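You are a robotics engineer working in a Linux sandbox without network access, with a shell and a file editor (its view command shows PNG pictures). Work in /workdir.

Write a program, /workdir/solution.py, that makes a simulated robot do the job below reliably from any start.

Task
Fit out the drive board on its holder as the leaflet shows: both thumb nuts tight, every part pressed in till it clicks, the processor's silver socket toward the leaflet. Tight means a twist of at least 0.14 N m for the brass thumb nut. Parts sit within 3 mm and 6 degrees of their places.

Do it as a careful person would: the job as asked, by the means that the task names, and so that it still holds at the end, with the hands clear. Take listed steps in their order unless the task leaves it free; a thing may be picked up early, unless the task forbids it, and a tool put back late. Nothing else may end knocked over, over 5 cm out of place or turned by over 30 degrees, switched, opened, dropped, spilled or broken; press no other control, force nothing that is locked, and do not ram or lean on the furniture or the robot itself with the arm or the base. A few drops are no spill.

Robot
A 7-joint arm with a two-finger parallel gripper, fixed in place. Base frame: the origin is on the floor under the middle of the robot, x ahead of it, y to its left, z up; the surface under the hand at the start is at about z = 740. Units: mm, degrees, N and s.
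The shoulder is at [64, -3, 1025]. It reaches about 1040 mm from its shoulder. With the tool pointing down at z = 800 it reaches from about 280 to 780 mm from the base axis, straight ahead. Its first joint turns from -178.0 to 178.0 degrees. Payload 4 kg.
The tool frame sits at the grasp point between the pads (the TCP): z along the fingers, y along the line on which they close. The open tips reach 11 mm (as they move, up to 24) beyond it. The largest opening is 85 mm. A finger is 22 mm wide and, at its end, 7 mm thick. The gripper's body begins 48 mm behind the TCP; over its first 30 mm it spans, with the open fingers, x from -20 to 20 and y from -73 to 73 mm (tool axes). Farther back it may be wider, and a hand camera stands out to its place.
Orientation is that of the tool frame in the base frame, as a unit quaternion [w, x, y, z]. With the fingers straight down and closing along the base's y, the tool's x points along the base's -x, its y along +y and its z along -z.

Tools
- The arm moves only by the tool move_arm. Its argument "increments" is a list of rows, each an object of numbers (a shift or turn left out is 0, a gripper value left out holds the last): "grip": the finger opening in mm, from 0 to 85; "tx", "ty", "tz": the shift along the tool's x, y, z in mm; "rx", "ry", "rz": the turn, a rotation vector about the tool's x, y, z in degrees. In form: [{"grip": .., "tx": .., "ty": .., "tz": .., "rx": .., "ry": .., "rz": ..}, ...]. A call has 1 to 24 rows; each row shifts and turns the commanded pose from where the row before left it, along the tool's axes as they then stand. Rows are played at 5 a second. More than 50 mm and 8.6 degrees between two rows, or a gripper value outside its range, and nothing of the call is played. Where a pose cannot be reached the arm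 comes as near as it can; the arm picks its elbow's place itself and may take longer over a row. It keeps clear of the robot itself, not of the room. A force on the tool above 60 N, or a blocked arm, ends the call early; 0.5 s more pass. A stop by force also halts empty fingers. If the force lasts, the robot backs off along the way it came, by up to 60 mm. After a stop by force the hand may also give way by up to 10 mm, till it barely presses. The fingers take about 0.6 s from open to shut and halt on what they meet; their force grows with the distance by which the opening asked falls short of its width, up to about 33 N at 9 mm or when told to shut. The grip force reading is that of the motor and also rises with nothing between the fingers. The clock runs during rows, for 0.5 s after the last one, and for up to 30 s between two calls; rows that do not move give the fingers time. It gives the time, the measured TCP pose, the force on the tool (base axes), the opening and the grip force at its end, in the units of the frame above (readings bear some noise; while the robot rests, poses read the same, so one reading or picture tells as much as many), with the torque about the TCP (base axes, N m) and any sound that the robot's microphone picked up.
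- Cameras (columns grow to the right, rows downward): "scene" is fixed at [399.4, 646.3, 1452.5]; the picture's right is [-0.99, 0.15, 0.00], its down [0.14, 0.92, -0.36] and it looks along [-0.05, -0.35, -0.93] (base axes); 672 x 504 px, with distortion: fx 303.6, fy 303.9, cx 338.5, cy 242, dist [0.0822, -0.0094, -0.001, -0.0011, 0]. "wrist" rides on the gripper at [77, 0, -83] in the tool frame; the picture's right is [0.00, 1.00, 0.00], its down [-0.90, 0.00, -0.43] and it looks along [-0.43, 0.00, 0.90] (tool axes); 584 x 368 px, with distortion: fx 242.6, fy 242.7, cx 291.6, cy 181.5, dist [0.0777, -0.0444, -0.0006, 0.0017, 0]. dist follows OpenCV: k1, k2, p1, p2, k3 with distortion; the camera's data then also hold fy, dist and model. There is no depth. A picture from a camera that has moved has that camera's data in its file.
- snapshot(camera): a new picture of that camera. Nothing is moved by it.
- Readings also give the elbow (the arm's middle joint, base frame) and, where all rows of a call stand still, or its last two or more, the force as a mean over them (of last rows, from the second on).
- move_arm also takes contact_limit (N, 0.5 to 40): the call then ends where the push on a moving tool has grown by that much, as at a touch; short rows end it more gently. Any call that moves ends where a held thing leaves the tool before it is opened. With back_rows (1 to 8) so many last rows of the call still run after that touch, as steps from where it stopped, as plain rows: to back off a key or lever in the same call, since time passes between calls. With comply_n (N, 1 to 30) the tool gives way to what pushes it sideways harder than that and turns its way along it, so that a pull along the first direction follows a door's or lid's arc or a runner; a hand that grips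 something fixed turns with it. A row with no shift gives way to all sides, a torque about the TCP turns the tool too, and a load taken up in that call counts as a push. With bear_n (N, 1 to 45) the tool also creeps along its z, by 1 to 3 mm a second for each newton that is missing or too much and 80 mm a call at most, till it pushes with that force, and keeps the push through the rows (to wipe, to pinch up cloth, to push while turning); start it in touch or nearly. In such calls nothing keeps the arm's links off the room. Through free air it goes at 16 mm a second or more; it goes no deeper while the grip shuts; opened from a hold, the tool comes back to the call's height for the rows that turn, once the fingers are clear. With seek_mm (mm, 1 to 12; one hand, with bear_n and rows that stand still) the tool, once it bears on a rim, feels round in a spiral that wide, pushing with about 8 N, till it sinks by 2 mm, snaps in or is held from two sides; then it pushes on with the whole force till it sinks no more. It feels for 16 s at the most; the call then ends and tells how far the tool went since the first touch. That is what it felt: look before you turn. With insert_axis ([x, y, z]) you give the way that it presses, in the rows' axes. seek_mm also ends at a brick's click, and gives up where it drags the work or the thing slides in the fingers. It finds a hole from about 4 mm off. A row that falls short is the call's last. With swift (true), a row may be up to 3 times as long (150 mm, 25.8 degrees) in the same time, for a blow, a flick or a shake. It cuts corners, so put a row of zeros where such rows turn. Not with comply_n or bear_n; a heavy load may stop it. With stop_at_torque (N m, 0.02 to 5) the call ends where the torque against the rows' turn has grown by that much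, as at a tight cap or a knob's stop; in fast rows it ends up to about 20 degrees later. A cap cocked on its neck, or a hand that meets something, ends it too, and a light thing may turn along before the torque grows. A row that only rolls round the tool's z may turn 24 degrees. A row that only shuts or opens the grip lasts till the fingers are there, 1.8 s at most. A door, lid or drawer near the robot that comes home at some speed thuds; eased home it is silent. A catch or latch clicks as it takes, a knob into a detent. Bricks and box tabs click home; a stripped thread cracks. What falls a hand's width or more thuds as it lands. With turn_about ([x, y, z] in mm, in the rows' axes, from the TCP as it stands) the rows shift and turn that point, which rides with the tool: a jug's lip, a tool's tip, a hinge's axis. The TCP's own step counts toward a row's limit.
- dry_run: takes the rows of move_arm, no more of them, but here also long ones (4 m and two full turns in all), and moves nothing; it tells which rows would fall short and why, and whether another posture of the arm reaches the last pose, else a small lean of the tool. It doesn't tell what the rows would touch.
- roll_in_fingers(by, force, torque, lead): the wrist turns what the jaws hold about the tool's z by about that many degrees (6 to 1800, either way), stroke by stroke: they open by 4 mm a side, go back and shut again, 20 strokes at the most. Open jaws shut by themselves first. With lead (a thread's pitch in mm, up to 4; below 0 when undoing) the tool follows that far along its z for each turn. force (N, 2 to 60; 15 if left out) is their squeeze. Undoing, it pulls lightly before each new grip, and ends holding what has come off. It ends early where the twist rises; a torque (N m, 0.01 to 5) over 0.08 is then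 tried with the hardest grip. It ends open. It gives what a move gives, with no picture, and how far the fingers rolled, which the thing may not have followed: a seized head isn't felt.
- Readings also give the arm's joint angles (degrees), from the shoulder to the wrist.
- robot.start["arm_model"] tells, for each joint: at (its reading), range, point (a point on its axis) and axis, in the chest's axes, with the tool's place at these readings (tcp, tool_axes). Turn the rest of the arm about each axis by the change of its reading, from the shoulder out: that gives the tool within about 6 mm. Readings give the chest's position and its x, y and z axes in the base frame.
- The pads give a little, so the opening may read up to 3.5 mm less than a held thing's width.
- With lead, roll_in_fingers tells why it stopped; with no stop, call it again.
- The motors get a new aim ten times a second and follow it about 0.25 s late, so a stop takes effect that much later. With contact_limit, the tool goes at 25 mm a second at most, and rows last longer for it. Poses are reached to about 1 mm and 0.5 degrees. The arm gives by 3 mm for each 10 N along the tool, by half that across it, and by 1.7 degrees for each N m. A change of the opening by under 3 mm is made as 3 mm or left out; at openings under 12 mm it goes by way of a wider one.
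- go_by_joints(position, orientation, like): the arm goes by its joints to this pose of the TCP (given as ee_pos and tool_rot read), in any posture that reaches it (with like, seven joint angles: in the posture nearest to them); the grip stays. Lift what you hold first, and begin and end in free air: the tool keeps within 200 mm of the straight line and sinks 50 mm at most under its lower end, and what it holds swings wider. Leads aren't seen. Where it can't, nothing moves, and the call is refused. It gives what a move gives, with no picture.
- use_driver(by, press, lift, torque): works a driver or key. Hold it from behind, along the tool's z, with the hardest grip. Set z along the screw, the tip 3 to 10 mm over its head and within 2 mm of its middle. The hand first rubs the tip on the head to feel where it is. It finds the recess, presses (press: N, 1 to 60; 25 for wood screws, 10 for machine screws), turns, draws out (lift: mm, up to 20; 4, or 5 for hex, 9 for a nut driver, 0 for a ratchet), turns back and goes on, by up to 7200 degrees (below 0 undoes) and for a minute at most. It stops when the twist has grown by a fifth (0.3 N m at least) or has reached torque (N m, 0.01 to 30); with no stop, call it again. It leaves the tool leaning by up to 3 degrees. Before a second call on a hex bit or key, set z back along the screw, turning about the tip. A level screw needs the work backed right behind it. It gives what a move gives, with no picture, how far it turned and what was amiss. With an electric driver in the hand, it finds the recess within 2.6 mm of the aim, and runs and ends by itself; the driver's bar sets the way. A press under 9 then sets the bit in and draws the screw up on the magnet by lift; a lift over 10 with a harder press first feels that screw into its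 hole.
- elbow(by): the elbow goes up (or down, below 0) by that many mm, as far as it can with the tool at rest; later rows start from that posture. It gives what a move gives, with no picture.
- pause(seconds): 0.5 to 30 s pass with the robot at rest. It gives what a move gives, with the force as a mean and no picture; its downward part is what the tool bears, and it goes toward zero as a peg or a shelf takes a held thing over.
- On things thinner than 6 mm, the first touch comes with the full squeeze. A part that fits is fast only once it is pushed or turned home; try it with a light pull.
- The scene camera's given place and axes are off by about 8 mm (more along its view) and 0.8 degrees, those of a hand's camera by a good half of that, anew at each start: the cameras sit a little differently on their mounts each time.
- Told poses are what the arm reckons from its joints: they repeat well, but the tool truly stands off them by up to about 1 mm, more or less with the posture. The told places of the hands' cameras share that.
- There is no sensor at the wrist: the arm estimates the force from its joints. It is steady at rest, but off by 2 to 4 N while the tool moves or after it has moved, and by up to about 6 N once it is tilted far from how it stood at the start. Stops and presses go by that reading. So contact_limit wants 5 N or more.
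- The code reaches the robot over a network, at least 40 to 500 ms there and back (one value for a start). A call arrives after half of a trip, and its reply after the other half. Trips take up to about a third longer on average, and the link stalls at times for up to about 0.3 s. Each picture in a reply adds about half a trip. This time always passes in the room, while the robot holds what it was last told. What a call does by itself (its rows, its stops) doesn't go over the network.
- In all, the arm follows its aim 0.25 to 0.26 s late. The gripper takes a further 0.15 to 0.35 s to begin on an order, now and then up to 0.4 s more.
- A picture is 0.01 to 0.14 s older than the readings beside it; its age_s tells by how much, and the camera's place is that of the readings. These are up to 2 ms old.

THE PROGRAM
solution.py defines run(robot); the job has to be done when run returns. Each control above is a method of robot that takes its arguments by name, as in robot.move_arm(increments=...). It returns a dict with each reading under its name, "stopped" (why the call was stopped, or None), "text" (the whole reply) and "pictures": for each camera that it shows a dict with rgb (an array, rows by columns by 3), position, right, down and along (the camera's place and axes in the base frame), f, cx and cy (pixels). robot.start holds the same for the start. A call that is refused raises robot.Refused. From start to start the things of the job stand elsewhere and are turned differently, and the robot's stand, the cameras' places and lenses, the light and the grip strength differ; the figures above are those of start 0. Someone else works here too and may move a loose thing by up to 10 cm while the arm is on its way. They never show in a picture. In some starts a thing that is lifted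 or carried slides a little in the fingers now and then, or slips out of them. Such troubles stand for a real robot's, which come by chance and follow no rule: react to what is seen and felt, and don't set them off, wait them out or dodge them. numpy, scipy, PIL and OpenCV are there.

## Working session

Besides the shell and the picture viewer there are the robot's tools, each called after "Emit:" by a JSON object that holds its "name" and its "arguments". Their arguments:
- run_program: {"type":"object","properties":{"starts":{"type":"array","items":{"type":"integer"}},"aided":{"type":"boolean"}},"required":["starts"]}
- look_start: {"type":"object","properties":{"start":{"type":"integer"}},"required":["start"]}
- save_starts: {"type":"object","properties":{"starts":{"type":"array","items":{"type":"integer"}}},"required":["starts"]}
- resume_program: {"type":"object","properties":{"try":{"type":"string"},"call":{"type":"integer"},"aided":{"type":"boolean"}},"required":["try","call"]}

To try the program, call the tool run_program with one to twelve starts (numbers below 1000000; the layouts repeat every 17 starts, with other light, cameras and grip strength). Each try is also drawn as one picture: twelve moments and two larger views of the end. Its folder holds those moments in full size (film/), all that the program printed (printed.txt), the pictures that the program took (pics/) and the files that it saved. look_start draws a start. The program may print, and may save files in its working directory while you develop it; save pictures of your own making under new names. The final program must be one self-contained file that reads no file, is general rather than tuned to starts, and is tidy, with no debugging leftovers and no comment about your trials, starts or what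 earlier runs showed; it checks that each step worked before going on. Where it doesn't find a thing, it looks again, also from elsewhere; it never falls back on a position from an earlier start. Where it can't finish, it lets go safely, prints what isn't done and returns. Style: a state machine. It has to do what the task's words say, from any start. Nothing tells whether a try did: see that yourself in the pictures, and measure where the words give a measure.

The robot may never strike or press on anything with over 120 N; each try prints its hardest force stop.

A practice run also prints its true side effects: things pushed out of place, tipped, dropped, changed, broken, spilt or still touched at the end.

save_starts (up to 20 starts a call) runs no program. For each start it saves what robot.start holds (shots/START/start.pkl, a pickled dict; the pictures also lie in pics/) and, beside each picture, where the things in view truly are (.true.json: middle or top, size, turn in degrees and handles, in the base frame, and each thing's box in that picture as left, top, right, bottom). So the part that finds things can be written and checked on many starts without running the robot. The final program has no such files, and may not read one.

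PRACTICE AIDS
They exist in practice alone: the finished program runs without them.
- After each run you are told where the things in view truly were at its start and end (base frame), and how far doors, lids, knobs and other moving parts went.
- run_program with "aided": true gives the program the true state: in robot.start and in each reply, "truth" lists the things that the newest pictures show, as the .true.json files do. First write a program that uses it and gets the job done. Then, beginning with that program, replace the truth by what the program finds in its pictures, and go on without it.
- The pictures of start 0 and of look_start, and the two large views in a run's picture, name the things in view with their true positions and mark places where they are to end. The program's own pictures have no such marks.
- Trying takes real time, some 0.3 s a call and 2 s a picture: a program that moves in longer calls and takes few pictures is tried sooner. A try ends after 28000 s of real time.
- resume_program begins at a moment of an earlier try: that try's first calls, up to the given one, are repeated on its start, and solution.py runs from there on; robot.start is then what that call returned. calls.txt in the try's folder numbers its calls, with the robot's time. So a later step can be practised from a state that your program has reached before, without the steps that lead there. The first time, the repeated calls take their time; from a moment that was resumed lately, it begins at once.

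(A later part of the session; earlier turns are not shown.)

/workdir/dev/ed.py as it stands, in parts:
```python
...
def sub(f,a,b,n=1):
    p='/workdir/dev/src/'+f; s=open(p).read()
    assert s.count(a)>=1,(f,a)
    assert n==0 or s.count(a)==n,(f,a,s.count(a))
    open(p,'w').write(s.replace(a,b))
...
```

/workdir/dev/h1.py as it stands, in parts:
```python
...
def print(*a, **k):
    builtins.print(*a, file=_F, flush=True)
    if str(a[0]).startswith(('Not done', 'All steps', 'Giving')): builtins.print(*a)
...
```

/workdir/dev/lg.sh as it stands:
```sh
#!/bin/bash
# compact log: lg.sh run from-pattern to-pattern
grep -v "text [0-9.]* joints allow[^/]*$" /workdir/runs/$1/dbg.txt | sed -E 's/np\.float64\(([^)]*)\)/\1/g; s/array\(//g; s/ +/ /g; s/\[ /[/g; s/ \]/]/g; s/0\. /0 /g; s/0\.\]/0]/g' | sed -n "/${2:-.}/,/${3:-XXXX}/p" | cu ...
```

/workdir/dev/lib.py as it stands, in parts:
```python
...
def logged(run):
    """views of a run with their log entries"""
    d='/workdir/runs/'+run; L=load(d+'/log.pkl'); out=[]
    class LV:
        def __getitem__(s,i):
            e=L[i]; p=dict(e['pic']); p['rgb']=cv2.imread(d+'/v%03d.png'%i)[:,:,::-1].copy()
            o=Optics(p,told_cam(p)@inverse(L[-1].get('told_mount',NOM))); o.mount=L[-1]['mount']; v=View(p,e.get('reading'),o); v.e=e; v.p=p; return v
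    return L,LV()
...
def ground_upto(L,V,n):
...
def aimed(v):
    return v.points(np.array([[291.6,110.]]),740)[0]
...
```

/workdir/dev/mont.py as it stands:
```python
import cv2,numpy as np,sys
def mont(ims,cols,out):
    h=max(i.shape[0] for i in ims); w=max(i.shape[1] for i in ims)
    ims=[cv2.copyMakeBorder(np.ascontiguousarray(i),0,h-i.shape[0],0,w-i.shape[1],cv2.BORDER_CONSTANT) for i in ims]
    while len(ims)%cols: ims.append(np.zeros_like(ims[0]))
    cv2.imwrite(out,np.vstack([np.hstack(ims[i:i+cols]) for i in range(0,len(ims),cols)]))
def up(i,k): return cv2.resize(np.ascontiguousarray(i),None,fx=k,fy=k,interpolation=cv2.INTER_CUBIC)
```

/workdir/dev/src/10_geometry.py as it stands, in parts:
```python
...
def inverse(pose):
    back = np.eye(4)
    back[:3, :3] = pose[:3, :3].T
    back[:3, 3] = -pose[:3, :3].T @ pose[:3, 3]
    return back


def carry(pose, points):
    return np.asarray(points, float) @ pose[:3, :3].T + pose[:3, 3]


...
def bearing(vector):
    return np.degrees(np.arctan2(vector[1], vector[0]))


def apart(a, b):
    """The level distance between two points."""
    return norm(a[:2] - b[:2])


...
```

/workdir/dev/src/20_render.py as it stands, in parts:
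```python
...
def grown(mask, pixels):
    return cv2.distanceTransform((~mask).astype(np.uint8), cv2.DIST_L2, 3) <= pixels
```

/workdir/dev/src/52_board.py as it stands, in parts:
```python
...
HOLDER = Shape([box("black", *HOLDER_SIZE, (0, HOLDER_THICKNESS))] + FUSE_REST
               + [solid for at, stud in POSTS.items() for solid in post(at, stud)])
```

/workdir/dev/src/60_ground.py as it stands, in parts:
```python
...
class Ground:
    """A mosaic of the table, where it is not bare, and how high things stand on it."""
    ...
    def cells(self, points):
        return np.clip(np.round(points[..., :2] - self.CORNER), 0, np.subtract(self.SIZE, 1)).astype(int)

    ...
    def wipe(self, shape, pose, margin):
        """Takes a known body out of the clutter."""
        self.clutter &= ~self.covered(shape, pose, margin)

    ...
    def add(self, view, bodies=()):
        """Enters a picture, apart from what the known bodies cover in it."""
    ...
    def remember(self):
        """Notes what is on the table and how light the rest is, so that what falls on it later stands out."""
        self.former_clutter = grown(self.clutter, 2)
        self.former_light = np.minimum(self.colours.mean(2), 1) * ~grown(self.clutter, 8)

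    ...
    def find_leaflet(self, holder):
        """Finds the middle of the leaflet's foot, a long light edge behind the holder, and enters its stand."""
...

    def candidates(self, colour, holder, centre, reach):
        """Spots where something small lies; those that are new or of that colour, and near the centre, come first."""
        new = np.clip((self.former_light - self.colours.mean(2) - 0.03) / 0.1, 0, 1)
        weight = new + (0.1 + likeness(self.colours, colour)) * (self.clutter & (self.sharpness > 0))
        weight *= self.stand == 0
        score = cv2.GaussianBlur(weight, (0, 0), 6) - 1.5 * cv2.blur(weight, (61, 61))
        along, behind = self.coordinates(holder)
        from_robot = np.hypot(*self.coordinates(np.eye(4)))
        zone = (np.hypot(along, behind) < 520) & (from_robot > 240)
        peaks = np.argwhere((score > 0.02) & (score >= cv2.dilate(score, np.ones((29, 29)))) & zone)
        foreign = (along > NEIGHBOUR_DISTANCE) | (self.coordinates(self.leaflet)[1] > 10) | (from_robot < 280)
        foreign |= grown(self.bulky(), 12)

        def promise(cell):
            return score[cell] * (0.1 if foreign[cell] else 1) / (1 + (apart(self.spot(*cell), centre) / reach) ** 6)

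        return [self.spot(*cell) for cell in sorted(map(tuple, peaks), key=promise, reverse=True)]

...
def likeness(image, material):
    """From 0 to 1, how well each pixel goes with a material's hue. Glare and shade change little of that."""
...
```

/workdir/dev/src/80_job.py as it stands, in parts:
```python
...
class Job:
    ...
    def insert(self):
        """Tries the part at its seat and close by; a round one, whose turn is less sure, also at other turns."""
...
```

```bash
cd /workdir/dev; cat lg2.sh; cat o_edge.py; cat h1.py; grep -n "DROP\|RETAKEN\|NOPLACE\|Giving\|Fitted" ../runs/071_start2057/dbg.txt | cut -c1-150 | tail -30
```

```text
#!/bin/bash
W=${W:-140} /workdir/dev/lg.sh "$@" | grep -v "^ insert\|^ roll\|^ push\|slide\|^ gripped\|align share\|heard snap\|^ lay_board\|^ leave_on\|dropped on purpose\|recover\|^ table\|^ pins\|refit (\|^ holder\|survey board\|measure_holder"

def _mh(job, r):
    if job.holder is not None and r == job.find:
        job.board = job.seat; job.done, job.todo = list(STEPS[:1]), [s for s in STEPS[1:] if s.name not in ('second thumb nut', 'second terminal block', 'purple driver')]
        job.room = job.map_room()
_wrap(Job, 'measure_holder', _mh)
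Job.look_over_board = lambda job: []
Job.bodies = lambda job: job.furniture()[:1]
Job.furniture = lambda job: [(HOLDER, job.holder)] if job.holder is not None else []
_pick0 = Job.pick
def _pick_edge(job):
    r = _pick0(job)
    if job.hold is None: return r
    name = job.step.name; rng = DEV.setdefault('rng', np.random.default_rng(int(abs(job.holder[0, 3] * 1000))))
    shape = job.step.kind.shape
    if name in DEV.setdefault('dropped', set()):
        print('RETAKEN', name)
        spot = next(job.room.free_spots(job.holder[:3, 3] + 200 * Y, job.holder[:3, 3], 28)); part = job.move.part
        goals = [shift(spot) @ turn(Z, a) @ job.step.kind.resting(part) for a in range(0, 360, 12)]
        c, goal = cheapest((job.room.strain(g @ job.move.grasp.tool, job.move.grasp.width), g) for g in goals)
        job.leave(goal if c < np.inf else part)
        return job.next_step
    DEV['dropped'].add(name)
    g = job.ground; along, behind = g.coordinates(job.holder)
    things = (opened(closed(g.solid(), 5), 15) > 0) & (along > 300) & (along < 400) & (behind > 0) & (behind < 150)
    d = cv2.distanceTransform(np.uint8(~things), cv2.DIST_L2, 3)
    cells = np.argwhere((d > 9) & (d < 15) & (along < 372) & (behind > 25) & ~grown(g.solid() & (along < 300), 20))
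    best = None
    for _ in range(400):
        at = g.spot(*cells[rng.integers(len(cells))])
        pose = raised(shift(at) @ turn(Z, rng.uniform(0, 360)) @ job.step.kind.resting(job.move.part), 6) @ inverse(job.hold)
        pts = carry(pose, hand_points(round(job.arm.opening), round(job.arm.opening) + 9)); c = tuple(g.cells(pts).T)
        low = pts[:, 2] < TABLE + 32
        if min(job.arm.kinematics.leeway(raised(pose, h)) for h in (0, 190)) < 2 or (d[c][low] < 1).any(): continue
        if ((behind[c] < -10) & (pts[:, 2] < TABLE + 140)).any() or (TABLE + g.stand[c] + 10 > pts[:, 2])[g.stand[c] > 0].any(): continue
        best = pose; break
    if best is None:
        print('NOPLACE'); job.leave(job.move.part); return job.next_step
    job.travel(raised(best, 190)); job.arm.move(raised(best, 30)); job.arm.lower(best, 8)
    print('DROP', name, at[:2], round(job.arm.pose[2, 3] - best[2, 3]))
    job.arm.grip(job.arm.opening + 7); job.arm.rise(60)
    job.hold = None; job.last_seen = at + rng.uniform(-40, 40, 3); job.arm.rise(130)
    raise Interrupted('dropped on purpose')
Job.pick = _pick_edge


# ---- development hooks ----
import pickle, sys, time
np.set_printoptions(suppress=True, precision=2, linewidth=170)
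import builtins, traceback
_F = open('dbg.txt', 'w')
def print(*a, **k):
    builtins.print(*a, file=_F, flush=True)
    if str(a[0]).startswith(('Not done', 'All steps', 'Giving')): builtins.print(*a)
LOG = []; DEV = dict(t=0, truth=None, calls=0)
def _wrap(cls, name, after=None, before=None):
    old = getattr(cls, name)
    def new(self, *a, **k):
        if before: before(self, *a, **k)
        r = old(self, *a, **k)
        if after: after(self, r, *a, **k)
        return r
    new.__name__ = name
    setattr(cls, name, new)
_PLAIN = ('t:', 'ee_pos', 'tool_rot', 'force', 'torque', 'gripper_width', 'grip_force', 'joint angles', 'elbow', 'chest', 'heard', 'mean force', 'joints allow', 'stops so far')
def _take(arm, r, reply):
    DEV['t'] = reply['t']; DEV['reply'] = reply; DEV['gf'] = reply['grip_force']
    odd = [l for l in reply.get('text', '').split('\n') if l and not l.startswith(_PLAIN)]
    if odd and not DEV.get('quiet') and reply['t'] > 0 and 'fingers rolled' not in reply: print('   text', reply['t'], ' / '.join(odd)[:260])
    if reply.get('heard'): print('   heard', reply['heard'], reply['t'])
_wrap(Arm, 'take', _take)
_KEY = {'board': 'drive board', 'thumb nut': 'nut', 'fuse': 'yellow fuse', 'red driver': 'red motor', 'purple driver': 'purple motor', 'white driver': 'white motor', 'terminal block': 'terminal', 'relay': 'orange relay'}
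def _true(job, pose):
    k = job.step.kind; c = carry(pose, k.shape.middle)
    T = [t for t in DEV['truth'] or [] if _KEY.get(k.name, k.name) in t['name']]
    if not T: return ''
    t = min(T, key=lambda t: norm(t['centre'] - c))
    return f"err {c - t['centre']} yaw {t['yaw']} tilt {t['tilt']}"
def _look(job):
    r = job.robot.snapshot(camera='wrist'); p = r['pictures']['wrist']; DEV['truth'] = r.get('truth')
    view = View(p, job.arm.reading, job.optics); job.arm.seen_at(view.hand)
    f = sys._getframe(1); names = []
    while f and len(names) < 4: names.append(f.f_code.co_name); f = f.f_back
    name = [n for n in names if n not in ('look_at', 'new', 'note')][0]
    cv2.imwrite('v%03d.png' % len(LOG), p['rgb'][:, :, ::-1])
    LOG.append(dict(name=name, step=len(job.done), pic={k: v for k, v in p.items() if k != 'rgb'}, hold=job.hold, part=job.part, board=job.board, holder=job.holder, opening=job.arm.opening,
                    truth=DEV['truth'], mount=job.optics.mount, told_mount=job.optics.told_mount, offset=job.arm.offset, reading=job.arm.reading, t=DEV['t'], goal=job.move.goal if job.move else None, taken=job.move.part if job.move else None))
    pickle.dump(LOG, open('log.pkl', 'wb'))
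    return view
Job.look = _look
def _state(name):
    _wrap(Job, name, before=lambda job: print(f"[{DEV['t']:.0f} v{len(LOG)}] {name} {job.step.name if job.todo else ''}", flush=True))
for _n in 'survey measure_holder recover finish gauge_surroundings'.split(): _state(_n)
_wrap(Job, 'measure_holder', lambda job, r: print('   holder', job.holder[:3, 3] if job.holder is not None else None, job.optics.mount[:3, 3] - job.optics.told_mount[:3, 3], job.optics.told_mount[:3, 3], difference(shift(76.8, 0, -83.3) @ turn(Y, -25.5) @ turn(Z, 90), job.optics.told_mount)[3:]))
_rec = recognise
def recognise(view, bodies, spot, kind, rivals, *a):
    t0 = time.process_time(); M = _rec(view, bodies, spot, kind, rivals, *a); m = M[0] if M else None
    print(f"   v{len(LOG)-1} want {kind.name} at {spot[:2]}:", (m.kind.name, round(m.flaw, 2), 'up', m.pose[2, :3]) if m else None)
    return M
def _plan(job, r):
    if job.move is None: return print('   no move')
    m = job.move; a, b = m.part @ m.grasp.tool, m.goal @ m.grasp.tool
    print(f"[{DEV['t']:.0f}] plan {job.step.name}: {'FIT' if m.to_seat else 'put'} c{m.cost:.0f} w{m.grasp.width} lean {lean_of(a):.0f}>{lean_of(b):.0f} from {m.part[:2,3]} to {m.goal[:2,3]}", flush=True)
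_wrap(Job, 'plan', _plan)
_jd = judge
def judge(*a):
    r = _jd(*a); DEV['flaw'] = r[0].flaw if r else None; DEV['flaws'] = [round(float(m.flaw), 2) for m in r[:2]]; return r
_lb = locate_board
def locate_board(*a, **k):
    r = _lb(*a, **k); DEV['share'] = r[1]; DEV['bd'] = difference(a[1], r[0]); return r
_wrap(Job, 'still_there', lambda job, r, view, part: print(f"   v{len(LOG)-1} refit", None if r is None else (difference(part, r), _true(job, r)), 'flaw', round(DEV.get('flaw') or 0, 2)))
_wrap(Job, 'feel_table', lambda job, r, *a: print('   table', round(r, 2)))
def _pick(job, r):
    job.hold is not None and print('   gripped', job.arm.opening, round(DEV['gf']), difference(inverse(job.move.grasp.tool), job.hold))
_wrap(Job, 'pick', _pick)
#_wrap(Job, 'pick', lambda job, r: job.hold is not None and print('   gripped', job.arm.opening, difference(inverse(job.move.grasp.tool), job.hold)))
_wrap(Job, 'align', lambda job, r: print(f"   v{len(LOG)-1} align share {DEV['share']:.2f}", DEV['bd'], job.arm.opening, _true(job, job.arm.pose @ job.hold) if job.hold is not None else ''))
def _bear(job, r, tool, height, force, wiggle=0):
    arm = job.arm; p = job.seat[:3, 3] + height * Z
    ref = carry(arm.pose @ inverse(tool), job.seat[:3, 3]) - job.seat[:3, 3]
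    print(f"   {sys._getframe(2).f_code.co_name.replace('sinks', 'insert')} {force} {wiggle} at {ref.round(1)} F {DEV['reply']['force']} w {arm.opening}")
_wrap(Job, 'bear', _bear)
def _rolled(arm, r, reply):
    if 'fingers rolled' in reply: DEV['roll'] = reply
_wrap(Arm, 'take', _rolled)
def _roll(arm, r, pose, *a):
    R = DEV['roll']; y = ''
    if DEV['truth'] is not None and a[0] < 700:
        y = [(t['centre'][2], t['yaw']) for t in DEV['job'].robot.snapshot(camera='wrist')['truth'] if 'nut' in t['name'] and apart(np.array(t['centre']), pose[:3, 3]) < 10]
    print('   roll', a[:3], R['fingers rolled'], r, (R['stopped'] or '')[:30] if not r else '', R['joint angles'][2::4], y)
_wrap(Arm, 'roll', _roll)
_tp = turn_of_pins
def turn_of_pins(view, hold, opening):
    r = _tp(view, hold, opening); job = DEV['job']
    T = [t for e in LOG if e['truth'] for t in e['truth'] if 'buzzer' in t['name'] and t['tilt'] < 3 and t['centre'][2] < 751]
    print('   pins', r[0], round(r[1], 2), 'err', T and round(wrap(2 * (r[0] - T[-1]['yaw'] + bearing(job.move.part[:3, 0]))) / 2))
    return r
_wrap(Job, 'second_look', lambda job, r, spot, poses: print('   second', DEV.get('flaws'), r[2, :3], _true(job, r)))
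_wrap(Job, 'slide', lambda job, r, view: print(f"   v{len(LOG)-1} slide {r[0]:.1f} tilt {r[1]:.0f}"))
_arrived = Arm.arrived
def _arr(arm, pose):
    r = _arrived(arm, pose); e = difference(pose, arm.pose)
    if not r: print('   short', DEV['t'], e, arm.pose[:3, 3], DEV['reply']['joint angles'], arm.kinematics.joints(arm.pose))
    return r
Arm.arrived = _arr
_wrap(Job, 'take_posture', before=lambda job, *a: DEV["t"] > 0 and print('   POSTURE', DEV['t'], job.arm.pose[:3, 3], job.arm.joints, job.arm.kinematics.joints(job.arm.pose).round()))
_re = Arm.raise_elbow
def _raise(arm):
    j, p = arm.joints[2], arm.pose; DEV['quiet'] = True
    try: _re(arm)
    finally:
        DEV['quiet'] = False
        if abs(j) > 15: DEV.setdefault('elbows', []).append((j, arm.joints[2], norm(difference(p, arm.pose)[:3])))
Arm.raise_elbow = _raise
def _elbows(job):
    E = np.abs(DEV.get('elbows', [(0, 0, 0)])); print('elbows', len(E), np.median(E, 0), E.max(0))
_wrap(Job, 'finish', before=_elbows)
_wrap(Job, 'run', before=lambda job: DEV.update(job=job), after=lambda job, r: print('end t', DEV['t'], 'cpu', round(time.process_time())))
_run = run
def run(robot):
    try: _run(robot)
    except Exception:
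        print(traceback.format_exc()[-1500:]); builtins.print('CRASH')
_sm = stray_match
def stray_match(views, earlier, kind, board, solids):
    t0 = time.process_time(); m = _sm(views, earlier, kind, board, solids)
    print(f"   v{len(LOG)-3} stray", m and (round(m.flaw, 2), carry(inverse(board) @ m.pose, kind.shape.middle), 'tilt', round(angle_between(m.pose[:3, 2], Z)), _true(DEV['job'], m.pose)), '%.0fs' % (time.process_time() - t0))
    return m
_wrap(Planner, 'retrieval', lambda p, m, pose: print('   retrieval', m and (round(m.cost), m.grasp.width, 'lean', round(lean_of(pose @ m.grasp.tool)), 'side', round((pose @ m.grasp.tool)[2, 1], 2))))
_wrap(Job, 'retrieve', lambda job, r: print('   retrieved'))
_wrap(Job, 'take', lambda job, r, *a: sys._getframe(2).f_code.co_name == 'retrieve' and print('   took', job.arm.opening))
_wrap(Arm, 'grip', lambda arm, r, o: o == 0 and DEV.update(shut=arm.opening))
_wrap(Job, 'recover', before=lambda job: print('   opening', job.arm.opening, job.arm.pose[:3, 3]))
8:DROP first thumb nut [ 715. -131.] 1
17:RETAKEN first thumb nut
18:Fitted: first thumb nut
25:DROP processor [ 714. -137.] 20
35:RETAKEN processor
36:Fitted: processor
41:DROP red driver [ 669. -126.] 0
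52:RETAKEN red driver
54:Fitted: red driver
79:Giving up: the white driver is not to be seen
80:Fitted: white driver
85:DROP buzzer [ 659. -131.] -1
97:RETAKEN buzzer
98:Fitted: buzzer
104:DROP relay [ 670. -130.] 17
113:RETAKEN relay
115:Fitted: relay
122:DROP fuse [ 666. -128.] 0
133:RETAKEN fuse
134:Fitted: fuse
139:DROP first terminal block [ 640. -122.] -1
149:RETAKEN first terminal block
150:Fitted: first terminal block
156:DROP knob [ 637. -122.] 0
166:RETAKEN knob
168:Fitted: knob
```

```bash
cd /workdir/dev; cat lib.py; cat t66.py; ls ../runs/071_start2057 | head; ls ../runs/071_start2057/pics | wc -l
```

```text
import glob,pickle,os,sys,time,json
for _f in sorted(glob.glob('/workdir/dev/src/*.py')): exec(compile(open(_f).read(),_f,'exec'))
from scipy.optimize import least_squares
from mont import mont,up
np.set_printoptions(suppress=True,precision=2,linewidth=170)
def told_cam(p):
    R=np.array([p['right'],p['down'],p['along']],float).T; u,_,vt=np.linalg.svd(R)
    T=np.eye(4); T[:3,:3]=u@vt; T[:3,3]=p['position']; return T
def told_tool(p):
    q=p['tool_rot']; T=np.eye(4); T[:3,:3]=Rotation.from_quat([*q[1:],q[0]]).as_matrix(); T[:3,3]=p['ee_pos']; return T
NOM=shift(76.8,0,-83.3)@turn(Y,-25.5)@turn(Z,90)
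def norm_img(rgb):
    im=rgb.astype(np.float32); s=im[:200:3,::3].reshape(-1,3)
    l=s.mean(1); sat=(s.max(1)-s.min(1))/(l+1)
    ok=(l>0.6*np.percentile(l,95))&(sat<0.3)
    return im/np.median(s[ok],0)
def show(patch,k=5):
    h,w=patch.image.shape[:2]
    model=patch.image-patch.residual.reshape(h,w,3)
    im=np.hstack([patch.image,model,0.7+patch.residual.reshape(h,w,3)*1.5])
    return up(np.clip(im*170,0,255).astype(np.uint8)[:,:,::-1],k)
MOUNT0=shift(3.29,2.99,-5.88)@NOM@turn([-0.13,-0.18,0.17])
def lens_of(p,d=(-0.29,-0.79,-1.08)):
    l=Lens(p); l.focal=l.focal+d[0]; l.centre=l.centre+d[1:3]; return l
def cam0(p): return told_cam(p)@inverse(NOM)@MOUNT0
def load(f): return pickle.load(open(f,'rb'))
def ortho(im,lens,pose,xr,yr,z,k):
    xs=np.arange(xr[0],xr[1],1/k); ys=np.arange(yr[1],yr[0],-1/k); gx,gy=np.meshgrid(xs,ys)
    u=lens.project(carry(pose,np.dstack([gx,gy,gx*0+z]))).astype(np.float32)
    o=cv2.remap(im,u,None,cv2.INTER_CUBIC); o[u[...,1]>215]=0; return o
def fit_shape(make,q,views,pose0,free=None,iters=12,step=0.25,margin=9,per_view=0.25,out=None,posefn=None,npose=0,gap0=3):
    """make(q)->Shape; views: sights; pose = posefn(q) or pose0. Each view may shift by per_view mm (sigma)."""
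    q=np.array(q,float); free=list(range(len(q))) if free is None else free
    PF=posefn or (lambda q:pose0)
    off=np.zeros((len(views),2)); q0=q.copy()
    def pv(k,q,o): return shift(views[k].eye[:2,:3].T@o)@PF(q)
    for it in range(iters):
        sh=make(q); n=len(free); N=n+2*len(views); A=np.zeros((N,N)); b=np.zeros(N); cost=0; pts=[]
        var=[]
        for i in free:
            d=np.zeros(len(q)); d[i]=step; var.append([(make(q+s*d),q+s*d) for s in (1,-1)])
        for k,v in enumerate(views):
            pt=Patch(v,sh,pv(k,q,off[k]),margin)
            if not pt.usable: continue
            cost+=pt.compare(pv(k,q,off[k]),gap0 if it<iters/2 else 1.5); pts.append(pt)
            def dr(s,pose): return pt.window.painted([(s,v.eye@pose)]+pt.others,pt.order,pt.colours,pt.background).reshape(-1,3)
            S=[(dr(a[0],pv(k,a[1],off[k]))-dr(c[0],pv(k,c[1],off[k])))/(2*step) for a,c in var]
            S+=[(dr(sh,pv(k,q,off[k]+e))-dr(sh,pv(k,q,off[k]-e)))/0.5 for e in np.eye(2)*0.25]
            S=np.stack(S,-1); W=(S/(1+pt.errors[:,None,None])).reshape(-1,n+2)/MISFIT**2
            idx=list(range(n))+[n+2*k,n+2*k+1]
            A[np.ix_(idx,idx)]+=W.T@S.reshape(-1,n+2); b[idx]+=W.T@pt.residual.ravel()
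        A[n:,n:]+=np.eye(N-n)/per_view**2; b[n:]-=off.ravel()/per_view**2
        A[:n,:n]+=np.eye(n)*2; b[:n]-=0.3*(q-q0)[free]
        d=np.linalg.solve(A,b)*1.3; d=np.clip(d,-0.8,0.8); q[free]+=d[:n]; off+=d[n:].reshape(-1,2)
    print('cost',round(cost),'q',q.round(2),'off',np.abs(off).mean().round(2))
    return q,pts
RUNS={s:glob.glob(f'/workdir/runs/02[345]_start{s}')[0] for s in range(17)}
def views_of(s,pre,optics=None):
    P=[load(f) for f in sorted(glob.glob(f'{RUNS[s]}/{pre}[0-9]*.pkl'))]; o=optics or Optics(P[0]); V=[View(p,o) for p in P]
    for v,p in zip(V,P): v.p=p
    return V
def bgr(im,k=170): return np.clip(im*k,0,255).astype(np.uint8)[:,:,::-1]

def optics_of(s):
    o=Optics(load(RUNS[s]+'/s0.pkl')); o.mount,H=load(f'/workdir/dev/cal_{s}.pkl'); return o,H
KINDS={'nut':NUTS,'processor':PROCESSORS,'red':RED_DRIVER,'purple':PURPLE_DRIVER,'white':WHITE_DRIVER,'relay':RELAYS,'buzzer':BUZZERS,'fuse':FUSES,'terminal':TERMINALS,'knob':KNOBS}
def kind_of(name): return next((k for n,k in KINDS.items() if n in name),None)

def logged(run):
    """views of a run with their log entries"""
    d='/workdir/runs/'+run; L=load(d+'/log.pkl'); out=[]
    class LV:
        def __getitem__(s,i):
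            e=L[i]; p=dict(e['pic']); p['rgb']=cv2.imread(d+'/v%03d.png'%i)[:,:,::-1].copy()
            o=Optics(p,told_cam(p)@inverse(L[-1].get('told_mount',NOM))); o.mount=L[-1]['mount']; v=View(p,e.get('reading'),o); v.e=e; v.p=p; return v
    return L,LV()
def lab(im,t):
    im=np.ascontiguousarray(im); cv2.putText(im,str(t),(2,12),0,0.42,(0,0,255),1); return im
def grid(ims,n):
    h=max(i.shape[0] for i in ims); w=max(i.shape[1] for i in ims)
    ims=[cv2.copyMakeBorder(i,0,h-i.shape[0],0,w-i.shape[1],0) for i in ims]; ims+=[ims[0]*0]*(-len(ims)%n)
    return np.vstack([np.hstack(ims[i:i+n]) for i in range(0,len(ims),n)])

def kin():
    return Kinematics(load(sorted(glob.glob('/workdir/shots/*/start.pkl'))[0]))
def ground_upto(L,V,n):
    g=Ground(); H=L[n]['holder']
    for i in range(n+1):
        e=L[i]
        if e['name'] in ('look_over_table','examine','leads','plan') or (e['name']=='measure_holder' and i<13):
            b=[(HOLDER,H)]+([(BOARD,e['board'])] if e['board'] is not None else [])
            g.add(V[i],b); g.wipe(HOLDER,H,4)
        if e['board'] is not None: g.wipe(BOARD,e['board'],6)
        if e['name']=='find_board' and g.leaflet is None: g.find_leaflet(H)
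    return g

def plain(run):
    """views of an unhooked run, calibrated; holder and board"""
    F=sorted(glob.glob(f'/workdir/runs/{run}/pics/*_wrist.png'),key=lambda f:int(os.path.basename(f).split('_')[0]))
    def pic(i):
        p=json.load(open(F[i][:-3]+'json')); p['rgb']=cv2.imread(F[i])[:,:,::-1].copy(); return p
    p=pic(1); o=Optics(p,told_cam(p)@inverse(NOM))
    class LV:
        n=len(F)
        def __getitem__(s,i):
            p=pic(i); v=View(p,None,o); v.p=p; return v
    V=LV(); c=f'/tmp/cal_{run}.pkl'
    if not os.path.exists(c):
        g=Ground(); first=0 if abs(V[0].camera[2,3]-1080)<15 else 1; S=[V[i] for i in range(first,first+9)]
        for v in S: g.add(v)
        H=g.holders()[0]
        if H[0,1]<0: H=H@turn(Z,180)
        R=[v for v in (V[i] for i in range(first+9,first+21)) if apart(v.hand[:3,3],H[:3,3])<12]
        H,err=calibrate(R+[v for v in S if v.shows(H[:3,3],-20)],H); print('cal',len(R),err,H[:3,3])
        pickle.dump((o.mount,o.blur,o.lens,H),open(c,'wb'))
    o.mount,o.blur,o.lens,H=load(c)
    return V,H,raised(H,POST_TOP+BOARD_THICKNESS)
def aimed(v):
    return v.points(np.array([[291.6,110.]]),740)[0]
def plain_ground(V,H,B,idx):
    g=Ground()
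    for i in idx: g.add(V[i],[(HOLDER,H)]+([(BOARD,B)] if i>30 else []))
    g.wipe(HOLDER,H,4); g.wipe(BOARD,B,6); g.find_leaflet(H); return g
from lib import *
V,H,B=plain('070_start3008')
g=plain_ground(V,H,B,list(range(1,10))+[94,95]); g.remember()
for i in (101,102,103,104): g.add(V[i],[(HOLDER,H),(BOARD,B)])
print([s[:2] for s in g.candidates('black',H,np.array([760,-120,800.]),130)[:4]])
ims=[]
for i in (105,187):
    v=V[i]; g.add(v,[(HOLDER,H),(BOARD,B)]); s0=aimed(v); s=g.middle(s0,'black',norm(BUZZER.high-BUZZER.low)/2,True); print(i,s0,s)
    for sp in (s,np.array([680.,-165,740])):
        M=recognise(v,[],sp,BUZZERS,[k for k in RIVALS if k is not BUZZERS and g.hints(sp,k.colour)],None,True)
        print('  ',[(m.kind.name,round(float(m.flaw),2),carry(m.pose,m.kind.shape.middle).round(),m.pose[:3,2].round(1)) for m in M[:4]])
        im=bgr(v.image).copy(); cs,_=cv2.findContours(v.silhouette([(M[0].kind.shape,M[0].pose)]).astype(np.uint8),0,1); im0=im.copy(); cv2.drawContours(im,cs,-1,(0,0,255),1)
        c,r=v.pixels(sp).astype(int); ims.append(up(im[r-50:r+50,c-50:c+50],3))
    ims.append(up(im0[r-50:r+50,c-50:c+50],3))
cv2.imwrite('/tmp/a.png',grid(ims,3))
calls.txt
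dbg.txt
film
film.png
log.pkl
pics
printed.txt
solution.py
v000.png
v001.png
374
```

```bash
cd /workdir/dev; sed -n 50,82p ../runs/071_start2057/dbg.txt | cut -c1-150; cat > t68.py <<'E'
from lib import *
L,V=logged('071_start2057')
print([(i,e['name'],e['step']) for i,e in enumerate(L) if e['step'] in (4,5)][:100:4])
n=max(i for i,e in enumerate(L) if e['step']==3)
g=ground_upto(L,V,n); H=L[n]['holder']; print(n,H[:3,3],g.leaflet[:3,3],bearing(g.leaflet[:3,0]))
im=np.clip(g.colours*170,0,255).astype(np.uint8)[:,:,::-1].copy()
im2=im.copy(); im2[g.clutter]=(im2[g.clutter]*0.5+np.array([0,0,128])).astype(np.uint8); im2[g.stand>0]//=2
C=g.candidates('white',H,H[:3,3],340)
for k,s in enumerate(C[:25]):
    r,c=g.cells(s); cv2.putText(im2,str(k),(int(c),int(r)),0,0.45,(255,0,0),1)
print([s[:2] for s in C[:25]])
cv2.imwrite('/tmp/a.png',np.vstack([im[300:800,200:1100],im2[300:800,200:1100]]))
E
OMP_NUM_THREADS=1 python3 t68.py
```

```text
   v48 refit (array([ 0.  ,  0.02, -0.01, -0.05,  0.  , -0.01]), 'err [ 0.1  -0.75  0.38] yaw 105.0 tilt 103') flaw 0.56
   gripped 20.8 37 [ 0.41  0.07 -0.18 -0.01  0.15  0.04]
RETAKEN red driver
   text 473.6 stopped in row 1: the force on the tool changed by as much as was asked; the commanded pose now lies on the row's line, as far along as 
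Fitted: red driver
   v49 want white driver at [645.59 254.78]: ('buzzer', np.float64(0.14), 'up', array([0., 0., 1.]))
   v50 want white driver at [680.82 320.41]: ('thumb nut', np.float64(0.11), 'up', array([0., 0., 1.]))
   v53 want white driver at [501.87 408.66]: ('terminal block', np.float64(1.33), 'up', array([ 0., -1.,  0.]))
   v55 want white driver at [461.7  318.64]: ('red driver', np.float64(0.98), 'up', array([-0.97,  0.  , -0.22]))
   v57 want white driver at [469.51 486.89]: ('white driver', np.float64(1.53), 'up', array([-0.97,  0.  , -0.22]))
   v59 want white driver at [577.75 332.28]: ('terminal block', np.float64(0.13), 'up', array([ 0., -1.,  0.]))
   v60 want white driver at [520.63  19.83]: ('terminal block', np.float64(0.11), 'up', array([ 0., -1.,  0.]))
   v77 want white driver at [462.26 319.76]: ('red driver', np.float64(0.92), 'up', array([-0.97,  0.  , -0.22]))
   v78 want white driver at [680.13 320.69]: ('thumb nut', np.float64(0.12), 'up', array([0., 0., 1.]))
   v79 want white driver at [645.27 255.07]: ('buzzer', np.float64(0.14), 'up', array([0., 0., 1.]))
   v80 want white driver at [638.47 -83.  ]: ('knob', np.float64(0.06), 'up', array([0., 0., 1.]))
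   v86 want white driver at [602.75  41.4 ]: ('fuse', np.float64(0.17), 'up', array([-1.,  0.,  0.]))
   v90 want white driver at [520.84  19.11]: ('terminal block', np.float64(0.11), 'up', array([ 0., -1.,  0.]))
   v96 want white driver at [519.4   19.32]: ('terminal block', np.float64(0.08), 'up', array([ 0., -1.,  0.]))
   v97 want white driver at [520.58  19.62]: ('terminal block', np.float64(0.14), 'up', array([ 0., -1.,  0.]))
   v108 want white driver at [680.03 320.32]: ('thumb nut', np.float64(0.11), 'up', array([0., 0., 1.]))
   v109 want white driver at [462.26 319.3 ]: ('red driver', np.float64(1.02), 'up', array([-0.97,  0.  , -0.22]))
   v110 want white driver at [645.15 254.9 ]: ('buzzer', np.float64(0.14), 'up', array([0., 0., 1.]))
   v115 want white driver at [638.51 -82.97]: ('knob', np.float64(0.07), 'up', array([0., 0., 1.]))
   v116 want white driver at [602.6   40.96]: ('fuse', np.float64(0.16), 'up', array([-1.,  0.,  0.]))
   v119 want white driver at [521.01  19.45]: ('terminal block', np.float64(0.11), 'up', array([ 0., -1.,  0.]))
   v123 want white driver at [431.91 175.88]: ('relay', np.float64(0.16), 'up', array([-1.,  0.,  0.]))
   v124 want white driver at [577.86 332.37]: ('terminal block', np.float64(0.11), 'up', array([ 0., -1.,  0.]))
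   v126 want white driver at [520.35  19.52]: ('terminal block', np.float64(0.13), 'up', array([ 0., -1.,  0.]))
Giving up: the white driver is not to be seen
Fitted: white driver
   v136 want buzzer at [645.34 255.31]: ('buzzer', np.float64(0.12), 'up', array([0., 0., 1.]))
[889] plan buzzer: put c12 w16.8 lean 30>30 from [644.5  255.37] to [700. 240.]
[(49, 'examine', 4), (53, 'examine', 4), (57, 'examine', 4), (61, 'examine', 4), (65, 'look_over_table', 4), (69, 'look_over_table', 4), (73, 'look_over_table', 4), (77, 'examine', 4), (81, 'examine', 4), (85, 'examine', 4), (89, 'examine', 4), (93, 'examine', 4), (97, 'examine', 4), (101, 'look_over_table', 4), (105, 'look_over_table', 4), (109, 'examine', 4), (113, 'examine', 4), (117, 'examine', 4), (121, 'examine', 4), (125, 'examine', 4), (129, 'examine', 4), (133, 'examine', 4), (137, 'plan', 5), (141, 'leads', 5), (145, 'gauge_surroundings', 5)]Traceback (most recent call last):
  File "/workdir/dev/t68.py", line 5, in <module>
    g=ground_upto(L,V,n); H=L[n]['holder']; print(n,H[:3,3],g.leaflet[:3,3],bearing(g.leaflet[:3,0]))
                                                            ~~~~~~~~~^^^^^^
TypeError: 'NoneType' object is not subscriptable
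```

```bash
cd /workdir/dev; cat > t68.py <<'E'
from lib import *
L,V=logged('071_start2057')
n=max(i for i,e in enumerate(L) if e['step']==3)
H=L[n]['holder']; g=Ground()
for i in range(13): g.add(V[i],[(HOLDER,H)])
g.wipe(HOLDER,H,4); g.find_leaflet(H)
print(n,H[:3,3],g.leaflet[:3,3],bearing(g.leaflet[:3,0]))
for i in range(13,n+1):
    if L[i]['name'] in ('look_over_table','examine','leads','plan'): g.add(V[i],[(HOLDER,H)])
im=np.clip(g.colours*170,0,255).astype(np.uint8)[:,:,::-1].copy()
im2=im.copy(); im2[g.clutter]=(im2[g.clutter]*0.5+np.array([0,0,128])).astype(np.uint8); im2[g.stand>0]//=2
C=g.candidates('white',H,H[:3,3],340)
for k,s in enumerate(C[:25]):
    r,c=g.cells(s); cv2.putText(im2,str(k),(int(c),int(r)),0,0.45,(255,0,0),1)
print([s[:2] for s in C[:25]])
print(carry(inverse(g.leaflet),np.array([767,-50,740.])),carry(inverse(H),np.array([767,-50,740.])))
cv2.imwrite('/tmp/a.png',np.vstack([im[300:800,200:1100],im2[300:800,200:1100]]))
E
OMP_NUM_THREADS=1 python3 t68.py
```

```text
48 [569.62 194.13 740.97] [774.08 188.13 740.97] -87.4744026214558
[array([647., 254.]), array([638., -85.]), array([451., 312.]), array([523.,  11.]), array([575., 324.]), array([341.,   1.]), array([429., 107.]), array([439., 178.]), array([769., -54.]), array([604.,  42.]), array([701., 375.]), array([765., 342.]), array([584., 452.]), array([533., 439.]), array([543., 469.]), array([607., 489.]), array([ 540., -152.]), array([ 624., -139.]), array([625., 521.]), array([590., 568.]), array([ 624., -164.]), array([178., 207.]), array([503., 491.]), array([ 675., -138.]), array([ 588., -180.])]
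[237.59 -17.57  -0.97] [244.21 197.27  -0.97]
```

View /tmp/a.png

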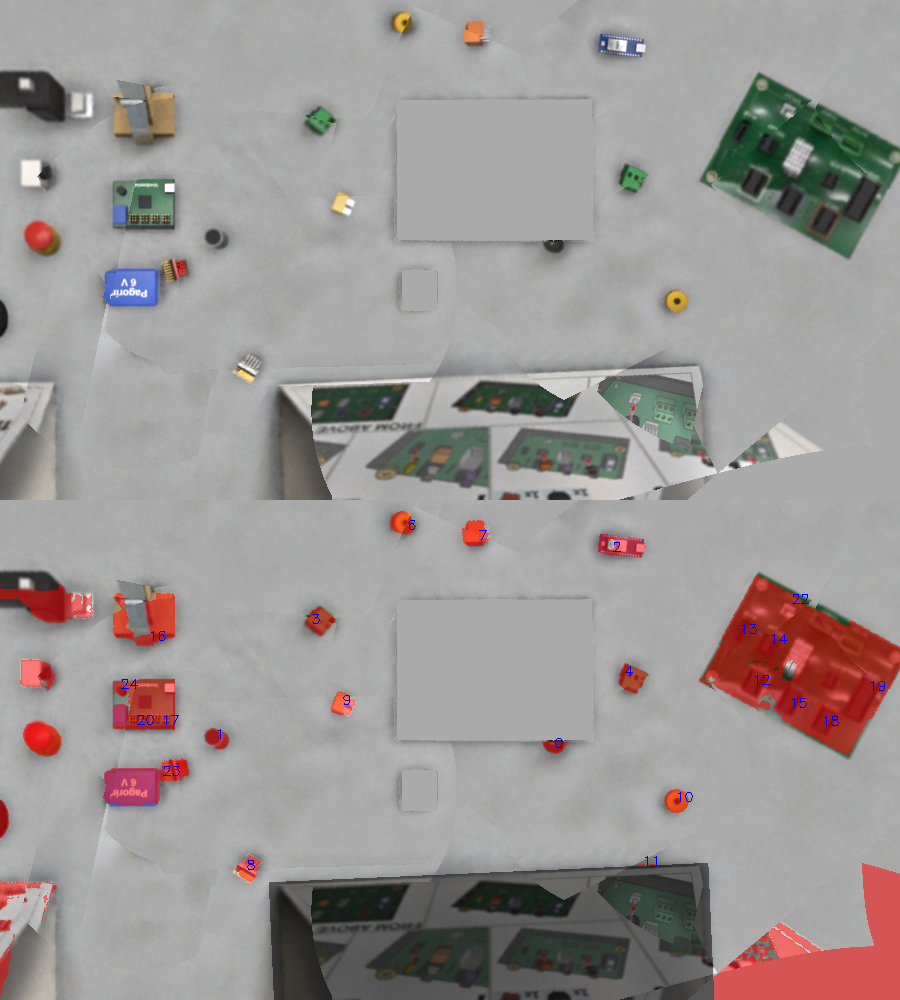

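```bash
cd /workdir/dev; cat > t68.py <<'E'
from lib import *
L,V=logged('071_start2057')
n=max(i for i,e in enumerate(L) if e['step']==3)
H=L[n]['holder']; g=Ground()
for i in range(13): g.add(V[i],[(HOLDER,H)])
g.wipe(HOLDER,H,4); g.find_leaflet(H)
ims=[]
for i in range(13,134):
    nm=L[i]['name']
    if nm=='pick': g.remember()
    if nm=='examine' and L[i]['step']==4:
        C=g.candidates('white',H,H[:3,3],340); r=[k for k,s in enumerate(C) if apart(s,np.array([768,-52]))<20]
        print(i,aimed(V[i])[:2].round(),'rank',r,len(C), end=' | ')
        if i in (64,90,130):
            im=np.clip(g.colours*170,0,255).astype(np.uint8)[:,:,::-1].copy()
            for k,s in enumerate(C[:40]):
                r,c=g.cells(s); cv2.putText(im,str(k),(int(c),int(r)),0,0.45,(255,0,0),1)
            ims.append(im[200:750,200:1100])
    if nm in ('look_over_table','examine','leads','plan'): g.add(V[i],[(HOLDER,H)])
cv2.imwrite('/tmp/a.png',np.vstack(ims[1:]))
E
OMP_NUM_THREADS=1 python3 t68.py
```

```text
49 [646. 254.] rank [8] 46 | 50 [672. 312.] rank [10] 52 | 51 [629. 299.] rank [11] 52 | 52 [584. 294.] rank [11] 52 | 53 [507. 389.] rank [14] 53 | 54 [538. 293.] rank [16] 58 | 55 [471. 318.] rank [16] 56 | 56 [442. 282.] rank [17] 58 | 57 [467. 490.] rank [18] 60 | 58 [557. 293.] rank [16] 60 | 59 [574. 330.] rank [15] 61 | 60 [522.  10.] rank [16] 61 | 61 [474.   2.] rank [18] 66 | 62 [510.  91.] rank [20] 67 | 63 [466.  73.] rank [19] 68 | 64 [638. 211.] rank [19] 71 | 77 [469. 311.] rank [] 78 | 78 [682. 312.] rank [] 80 | 79 [644. 254.] rank [] 79 | 80 [638. -82.] rank [] 77 | 81 [772.   0.] rank [] 80 | 82 [768. 125.] rank [8] 79 | 83 [726. 108.] rank [10] 80 | 84 [685.  92.] rank [8] 81 | 85 [643.  77.] rank [7] 82 | 86 [597.  70.] rank [7] 83 | 87 [551.  52.] rank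 [8] 84 | 88 [729.  12.] rank [7] 85 | 89 [437. 281.] rank [11] 80 | 90 [506.  41.] rank [10] 81 | 91 [513.  92.] rank [10] 82 | 92 [468.  72.] rank [10] 83 | 93 [682.  24.] rank [9] 83 | 94 [638.   6.] rank [9] 84 | 95 [590.  11.] rank [9] 81 | 96 [544.   7.] rank [9] 82 | 97 [525.  17.] rank [9] 82 | 98 [581.  92.] rank [10] 82 | 108 [685. 314.] rank [23] 64 | 109 [471. 307.] rank [22] 65 | 110 [645. 255.] rank [24] 66 | 111 [765. 127.] rank [24] 66 | 112 [725. 108.] rank [22] 65 | 113 [683.  92.] rank [20] 67 | 114 [641.  76.] rank [20] 67 | 115 [639. -81.] rank [18] 66 | 116 [594.  69.] rank [19] 69 | 117 [548.  52.] rank [21] 72 | 118 [429. 284.] rank [19] 72 | 119 [502.  40.] rank [18] 74 | 120 [512.  92.] rank [19] 75 | 121 [466.  76.] rank [18] 75 | 122 [497. 207.] rank [18] 75 | 123 [460. 183.] rank [20] 74 | 124 [571. 331.] rank [19] 75 | 125 [538. 296.] rank [19] 76 | 126 [524.  19.] rank [18] 74 | 127 [638. 214.] rank [18] 75 | 128 [638. 167.] rank [18] 75 | 129 [643. 121.] rank [19] 76 | 130 [603.  92.] rank [19] 74 | 131 [556.  89.] rank [20] 74 | 132 [666. 113.] rank [19] 76 | 133 [625.  92.] rank [22] 76 | 
```

View /tmp/a.png

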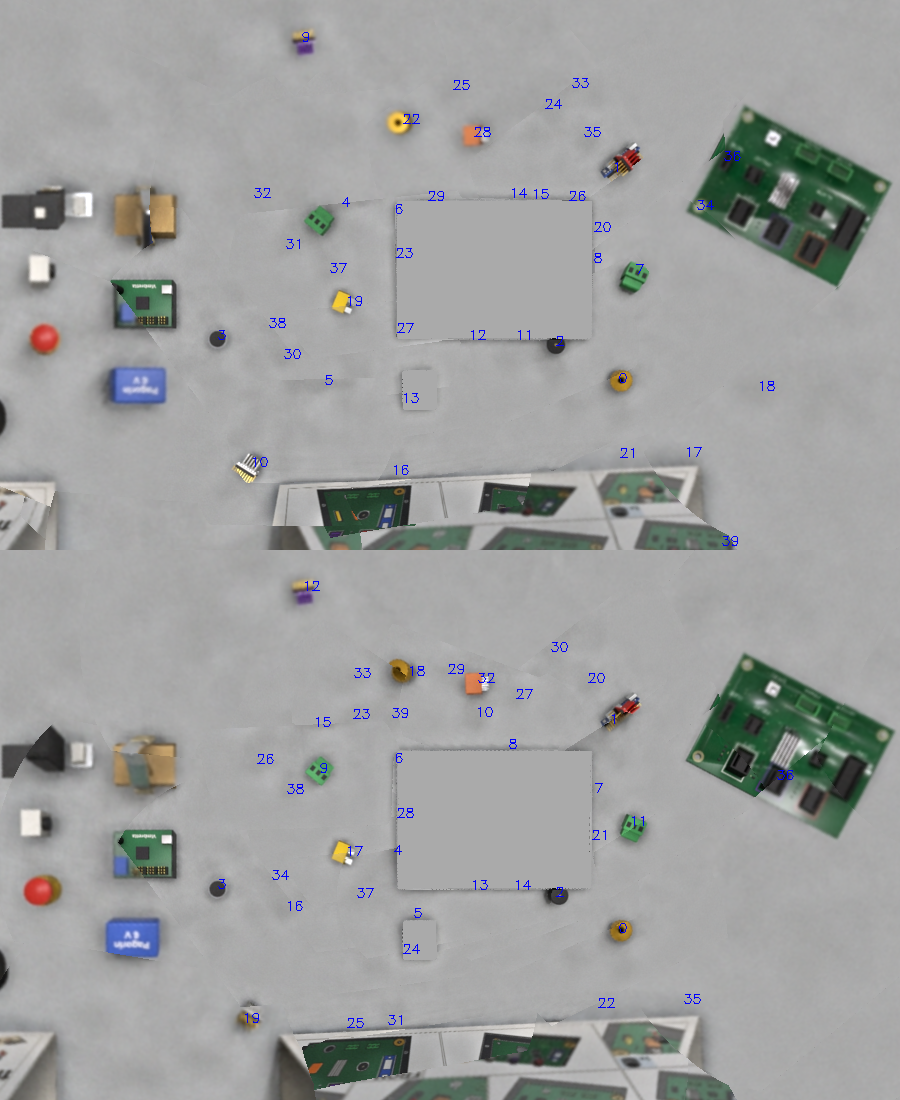

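```bash
cd /workdir/dev; cp -r src src_old11; cat > /tmp/e.py <<'E'
import sys; sys.path.insert(0,'/workdir/dev')
from ed import *
sub('src/60_ground.py','''    def candidates(self, colour, holder, centre, reach):
        """Spots where something small lies; those that are new or of that colour, and near the centre, come first."""
        new = np.clip((self.former_light - self.colours.mean(2) - 0.03) / 0.1, 0, 1)
        weight = new + (0.1 + likeness(self.colours, colour)) * (self.clutter & (self.sharpness > 0))
''','''    def candidates(self, colour, holder, centre, reach, faint):
        """Spots where something small lies; those that are new or of that colour, and near the centre, come first.

        If the thing is faint, a mere new shade counts as well."""
        things = self.clutter & (self.sharpness > 0)
        new = np.clip((self.former_light - self.colours.mean(2) - 0.03) / 0.1, 0, 1)
        weight = new * np.where(grown(things, 2) | faint, 1, 0.04) + (0.1 + likeness(self.colours, colour)) * things
''')
E
cat ed.py; python3 /tmp/e.py; grep -n "candidates" src/*.py; for r in 2055 2062 2064; do echo == $r; grep -n "DROP\|RETAKEN\|NOPLACE\|Giving" ../runs/071_start$r/dbg.txt | cut -c1-100 | tr '\n' ';'; done
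```

```text
import sys
def sub(f,a,b,n=1):
    p='/workdir/dev/src/'+f; s=open(p).read()
    assert s.count(a)>=1,(f,a)
    assert n==0 or s.count(a)==n,(f,a,s.count(a))
    open(p,'w').write(s.replace(a,b))
def between(f,a,b,new):
    p='/workdir/dev/src/'+f; s=open(p).read(); i=s.index(a); j=s.index(b,i) if b else len(s)
    open(p,'w').write(s[:i]+new+s[j:])
src/60_ground.py:120:    def candidates(self, colour, holder, centre, reach):
src/80_job.py:263:                spots = [spot for spot in self.ground.candidates(kind.colour, self.holder, centre, reach)
== 2055
9:DROP first thumb nut [696.  79.] -1;27:RETAKEN first thumb nut;35:DROP processor [660.  70.] 19;48:RETAKEN processor;56:DROP red driver [655.  61.] 15;74:Giving up: the red driver is not to be seen;81:DROP white driver [701.  72.] 18;91:RETAKEN white driver;98:DROP buzzer [705.  71.] -1;107:RETAKEN buzzer;114:DROP relay [714.  64.] 0;123:RETAKEN relay;142:NOPLACE;148:DROP first terminal block [712.  53.] 0;160:RETAKEN first terminal block;167:DROP knob [702.  73.] -1;178:RETAKEN knob;== 2062
9:DROP first thumb nut [684. -66.] -1;18:RETAKEN first thumb nut;26:DROP processor [692. -84.] 8;46:Giving up: the processor is not to be seen;52:DROP red driver [720. -76.] 0;63:RETAKEN red driver;70:DROP white driver [739. -78.] 16;79:RETAKEN white driver;86:DROP buzzer [712. -81.] 6;121:Giving up: the buzzer is not to be seen;127:DROP relay [703. -60.] 0;139:RETAKEN relay;146:DROP fuse [725. -64.] -1;156:RETAKEN fuse;163:NOPLACE;171:DROP knob [706. -80.] 10;== 2064
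9:DROP first thumb nut [ 656. -244.] 0;22:RETAKEN first thumb nut;30:DROP processor [ 661. -237.] 20;50:Giving up: the processor is not to be seen;57:DROP red driver [ 702. -231.] 20;67:RETAKEN red driver;74:DROP white driver [ 631. -211.] -1;83:RETAKEN white driver;90:DROP buzzer [ 708. -227.] -1;99:RETAKEN buzzer;106:DROP relay [ 691. -227.] 0;116:RETAKEN relay;124:DROP fuse [ 630. -210.] 0;136:RETAKEN fuse;143:DROP first terminal block [ 695. -229.] 0;152:RETAKEN first terminal block;160:DROP knob [ 639. -214.] -1;186:Giving up: there is no way to take the knob;Traceback (most recent call last):
  File "/tmp/e.py", line 3, in <module>
    sub('src/60_ground.py','''    def candidates(self, colour, holder, centre, reach):
    ~~~^^^^^^^^^^^^^^^^^^^^^^^^^^^^^^^^^^^^^^^^^^^^^^^^^^^^^^^^^^^^^^^^^^^^^^^^^^^^^^^
            """Spots where something small lies; those that are new or of that colour, and near the centre, come first."""
            ^^^^^^^^^^^^^^^^^^^^^^^^^^^^^^^^^^^^^^^^^^^^^^^^^^^^^^^^^^^^^^^^^^^^^^^^^^^^^^^^^^^^^^^^^^^^^^^^^^^^^^^^^^^^^^
    ...<8 lines>...
            weight = new * np.where(grown(things, 2) | faint, 1, 0.04) + (0.1 + likeness(self.colours, colour)) * things
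            ^^^^^^^^^^^^^^^^^^^^^^^^^^^^^^^^^^^^^^^^^^^^^^^^^^^^^^^^^^^^^^^^^^^^^^^^^^^^^^^^^^^^^^^^^^^^^^^^^^^^^^^^^^^^
    ''')
    ^^^^
  File "/workdir/dev/ed.py", line 3, in sub
    p='/workdir/dev/src/'+f; s=open(p).read()
                               ~~~~^^^
FileNotFoundError: [Errno 2] No such file or directory: '/workdir/dev/src/src/60_ground.py'
```

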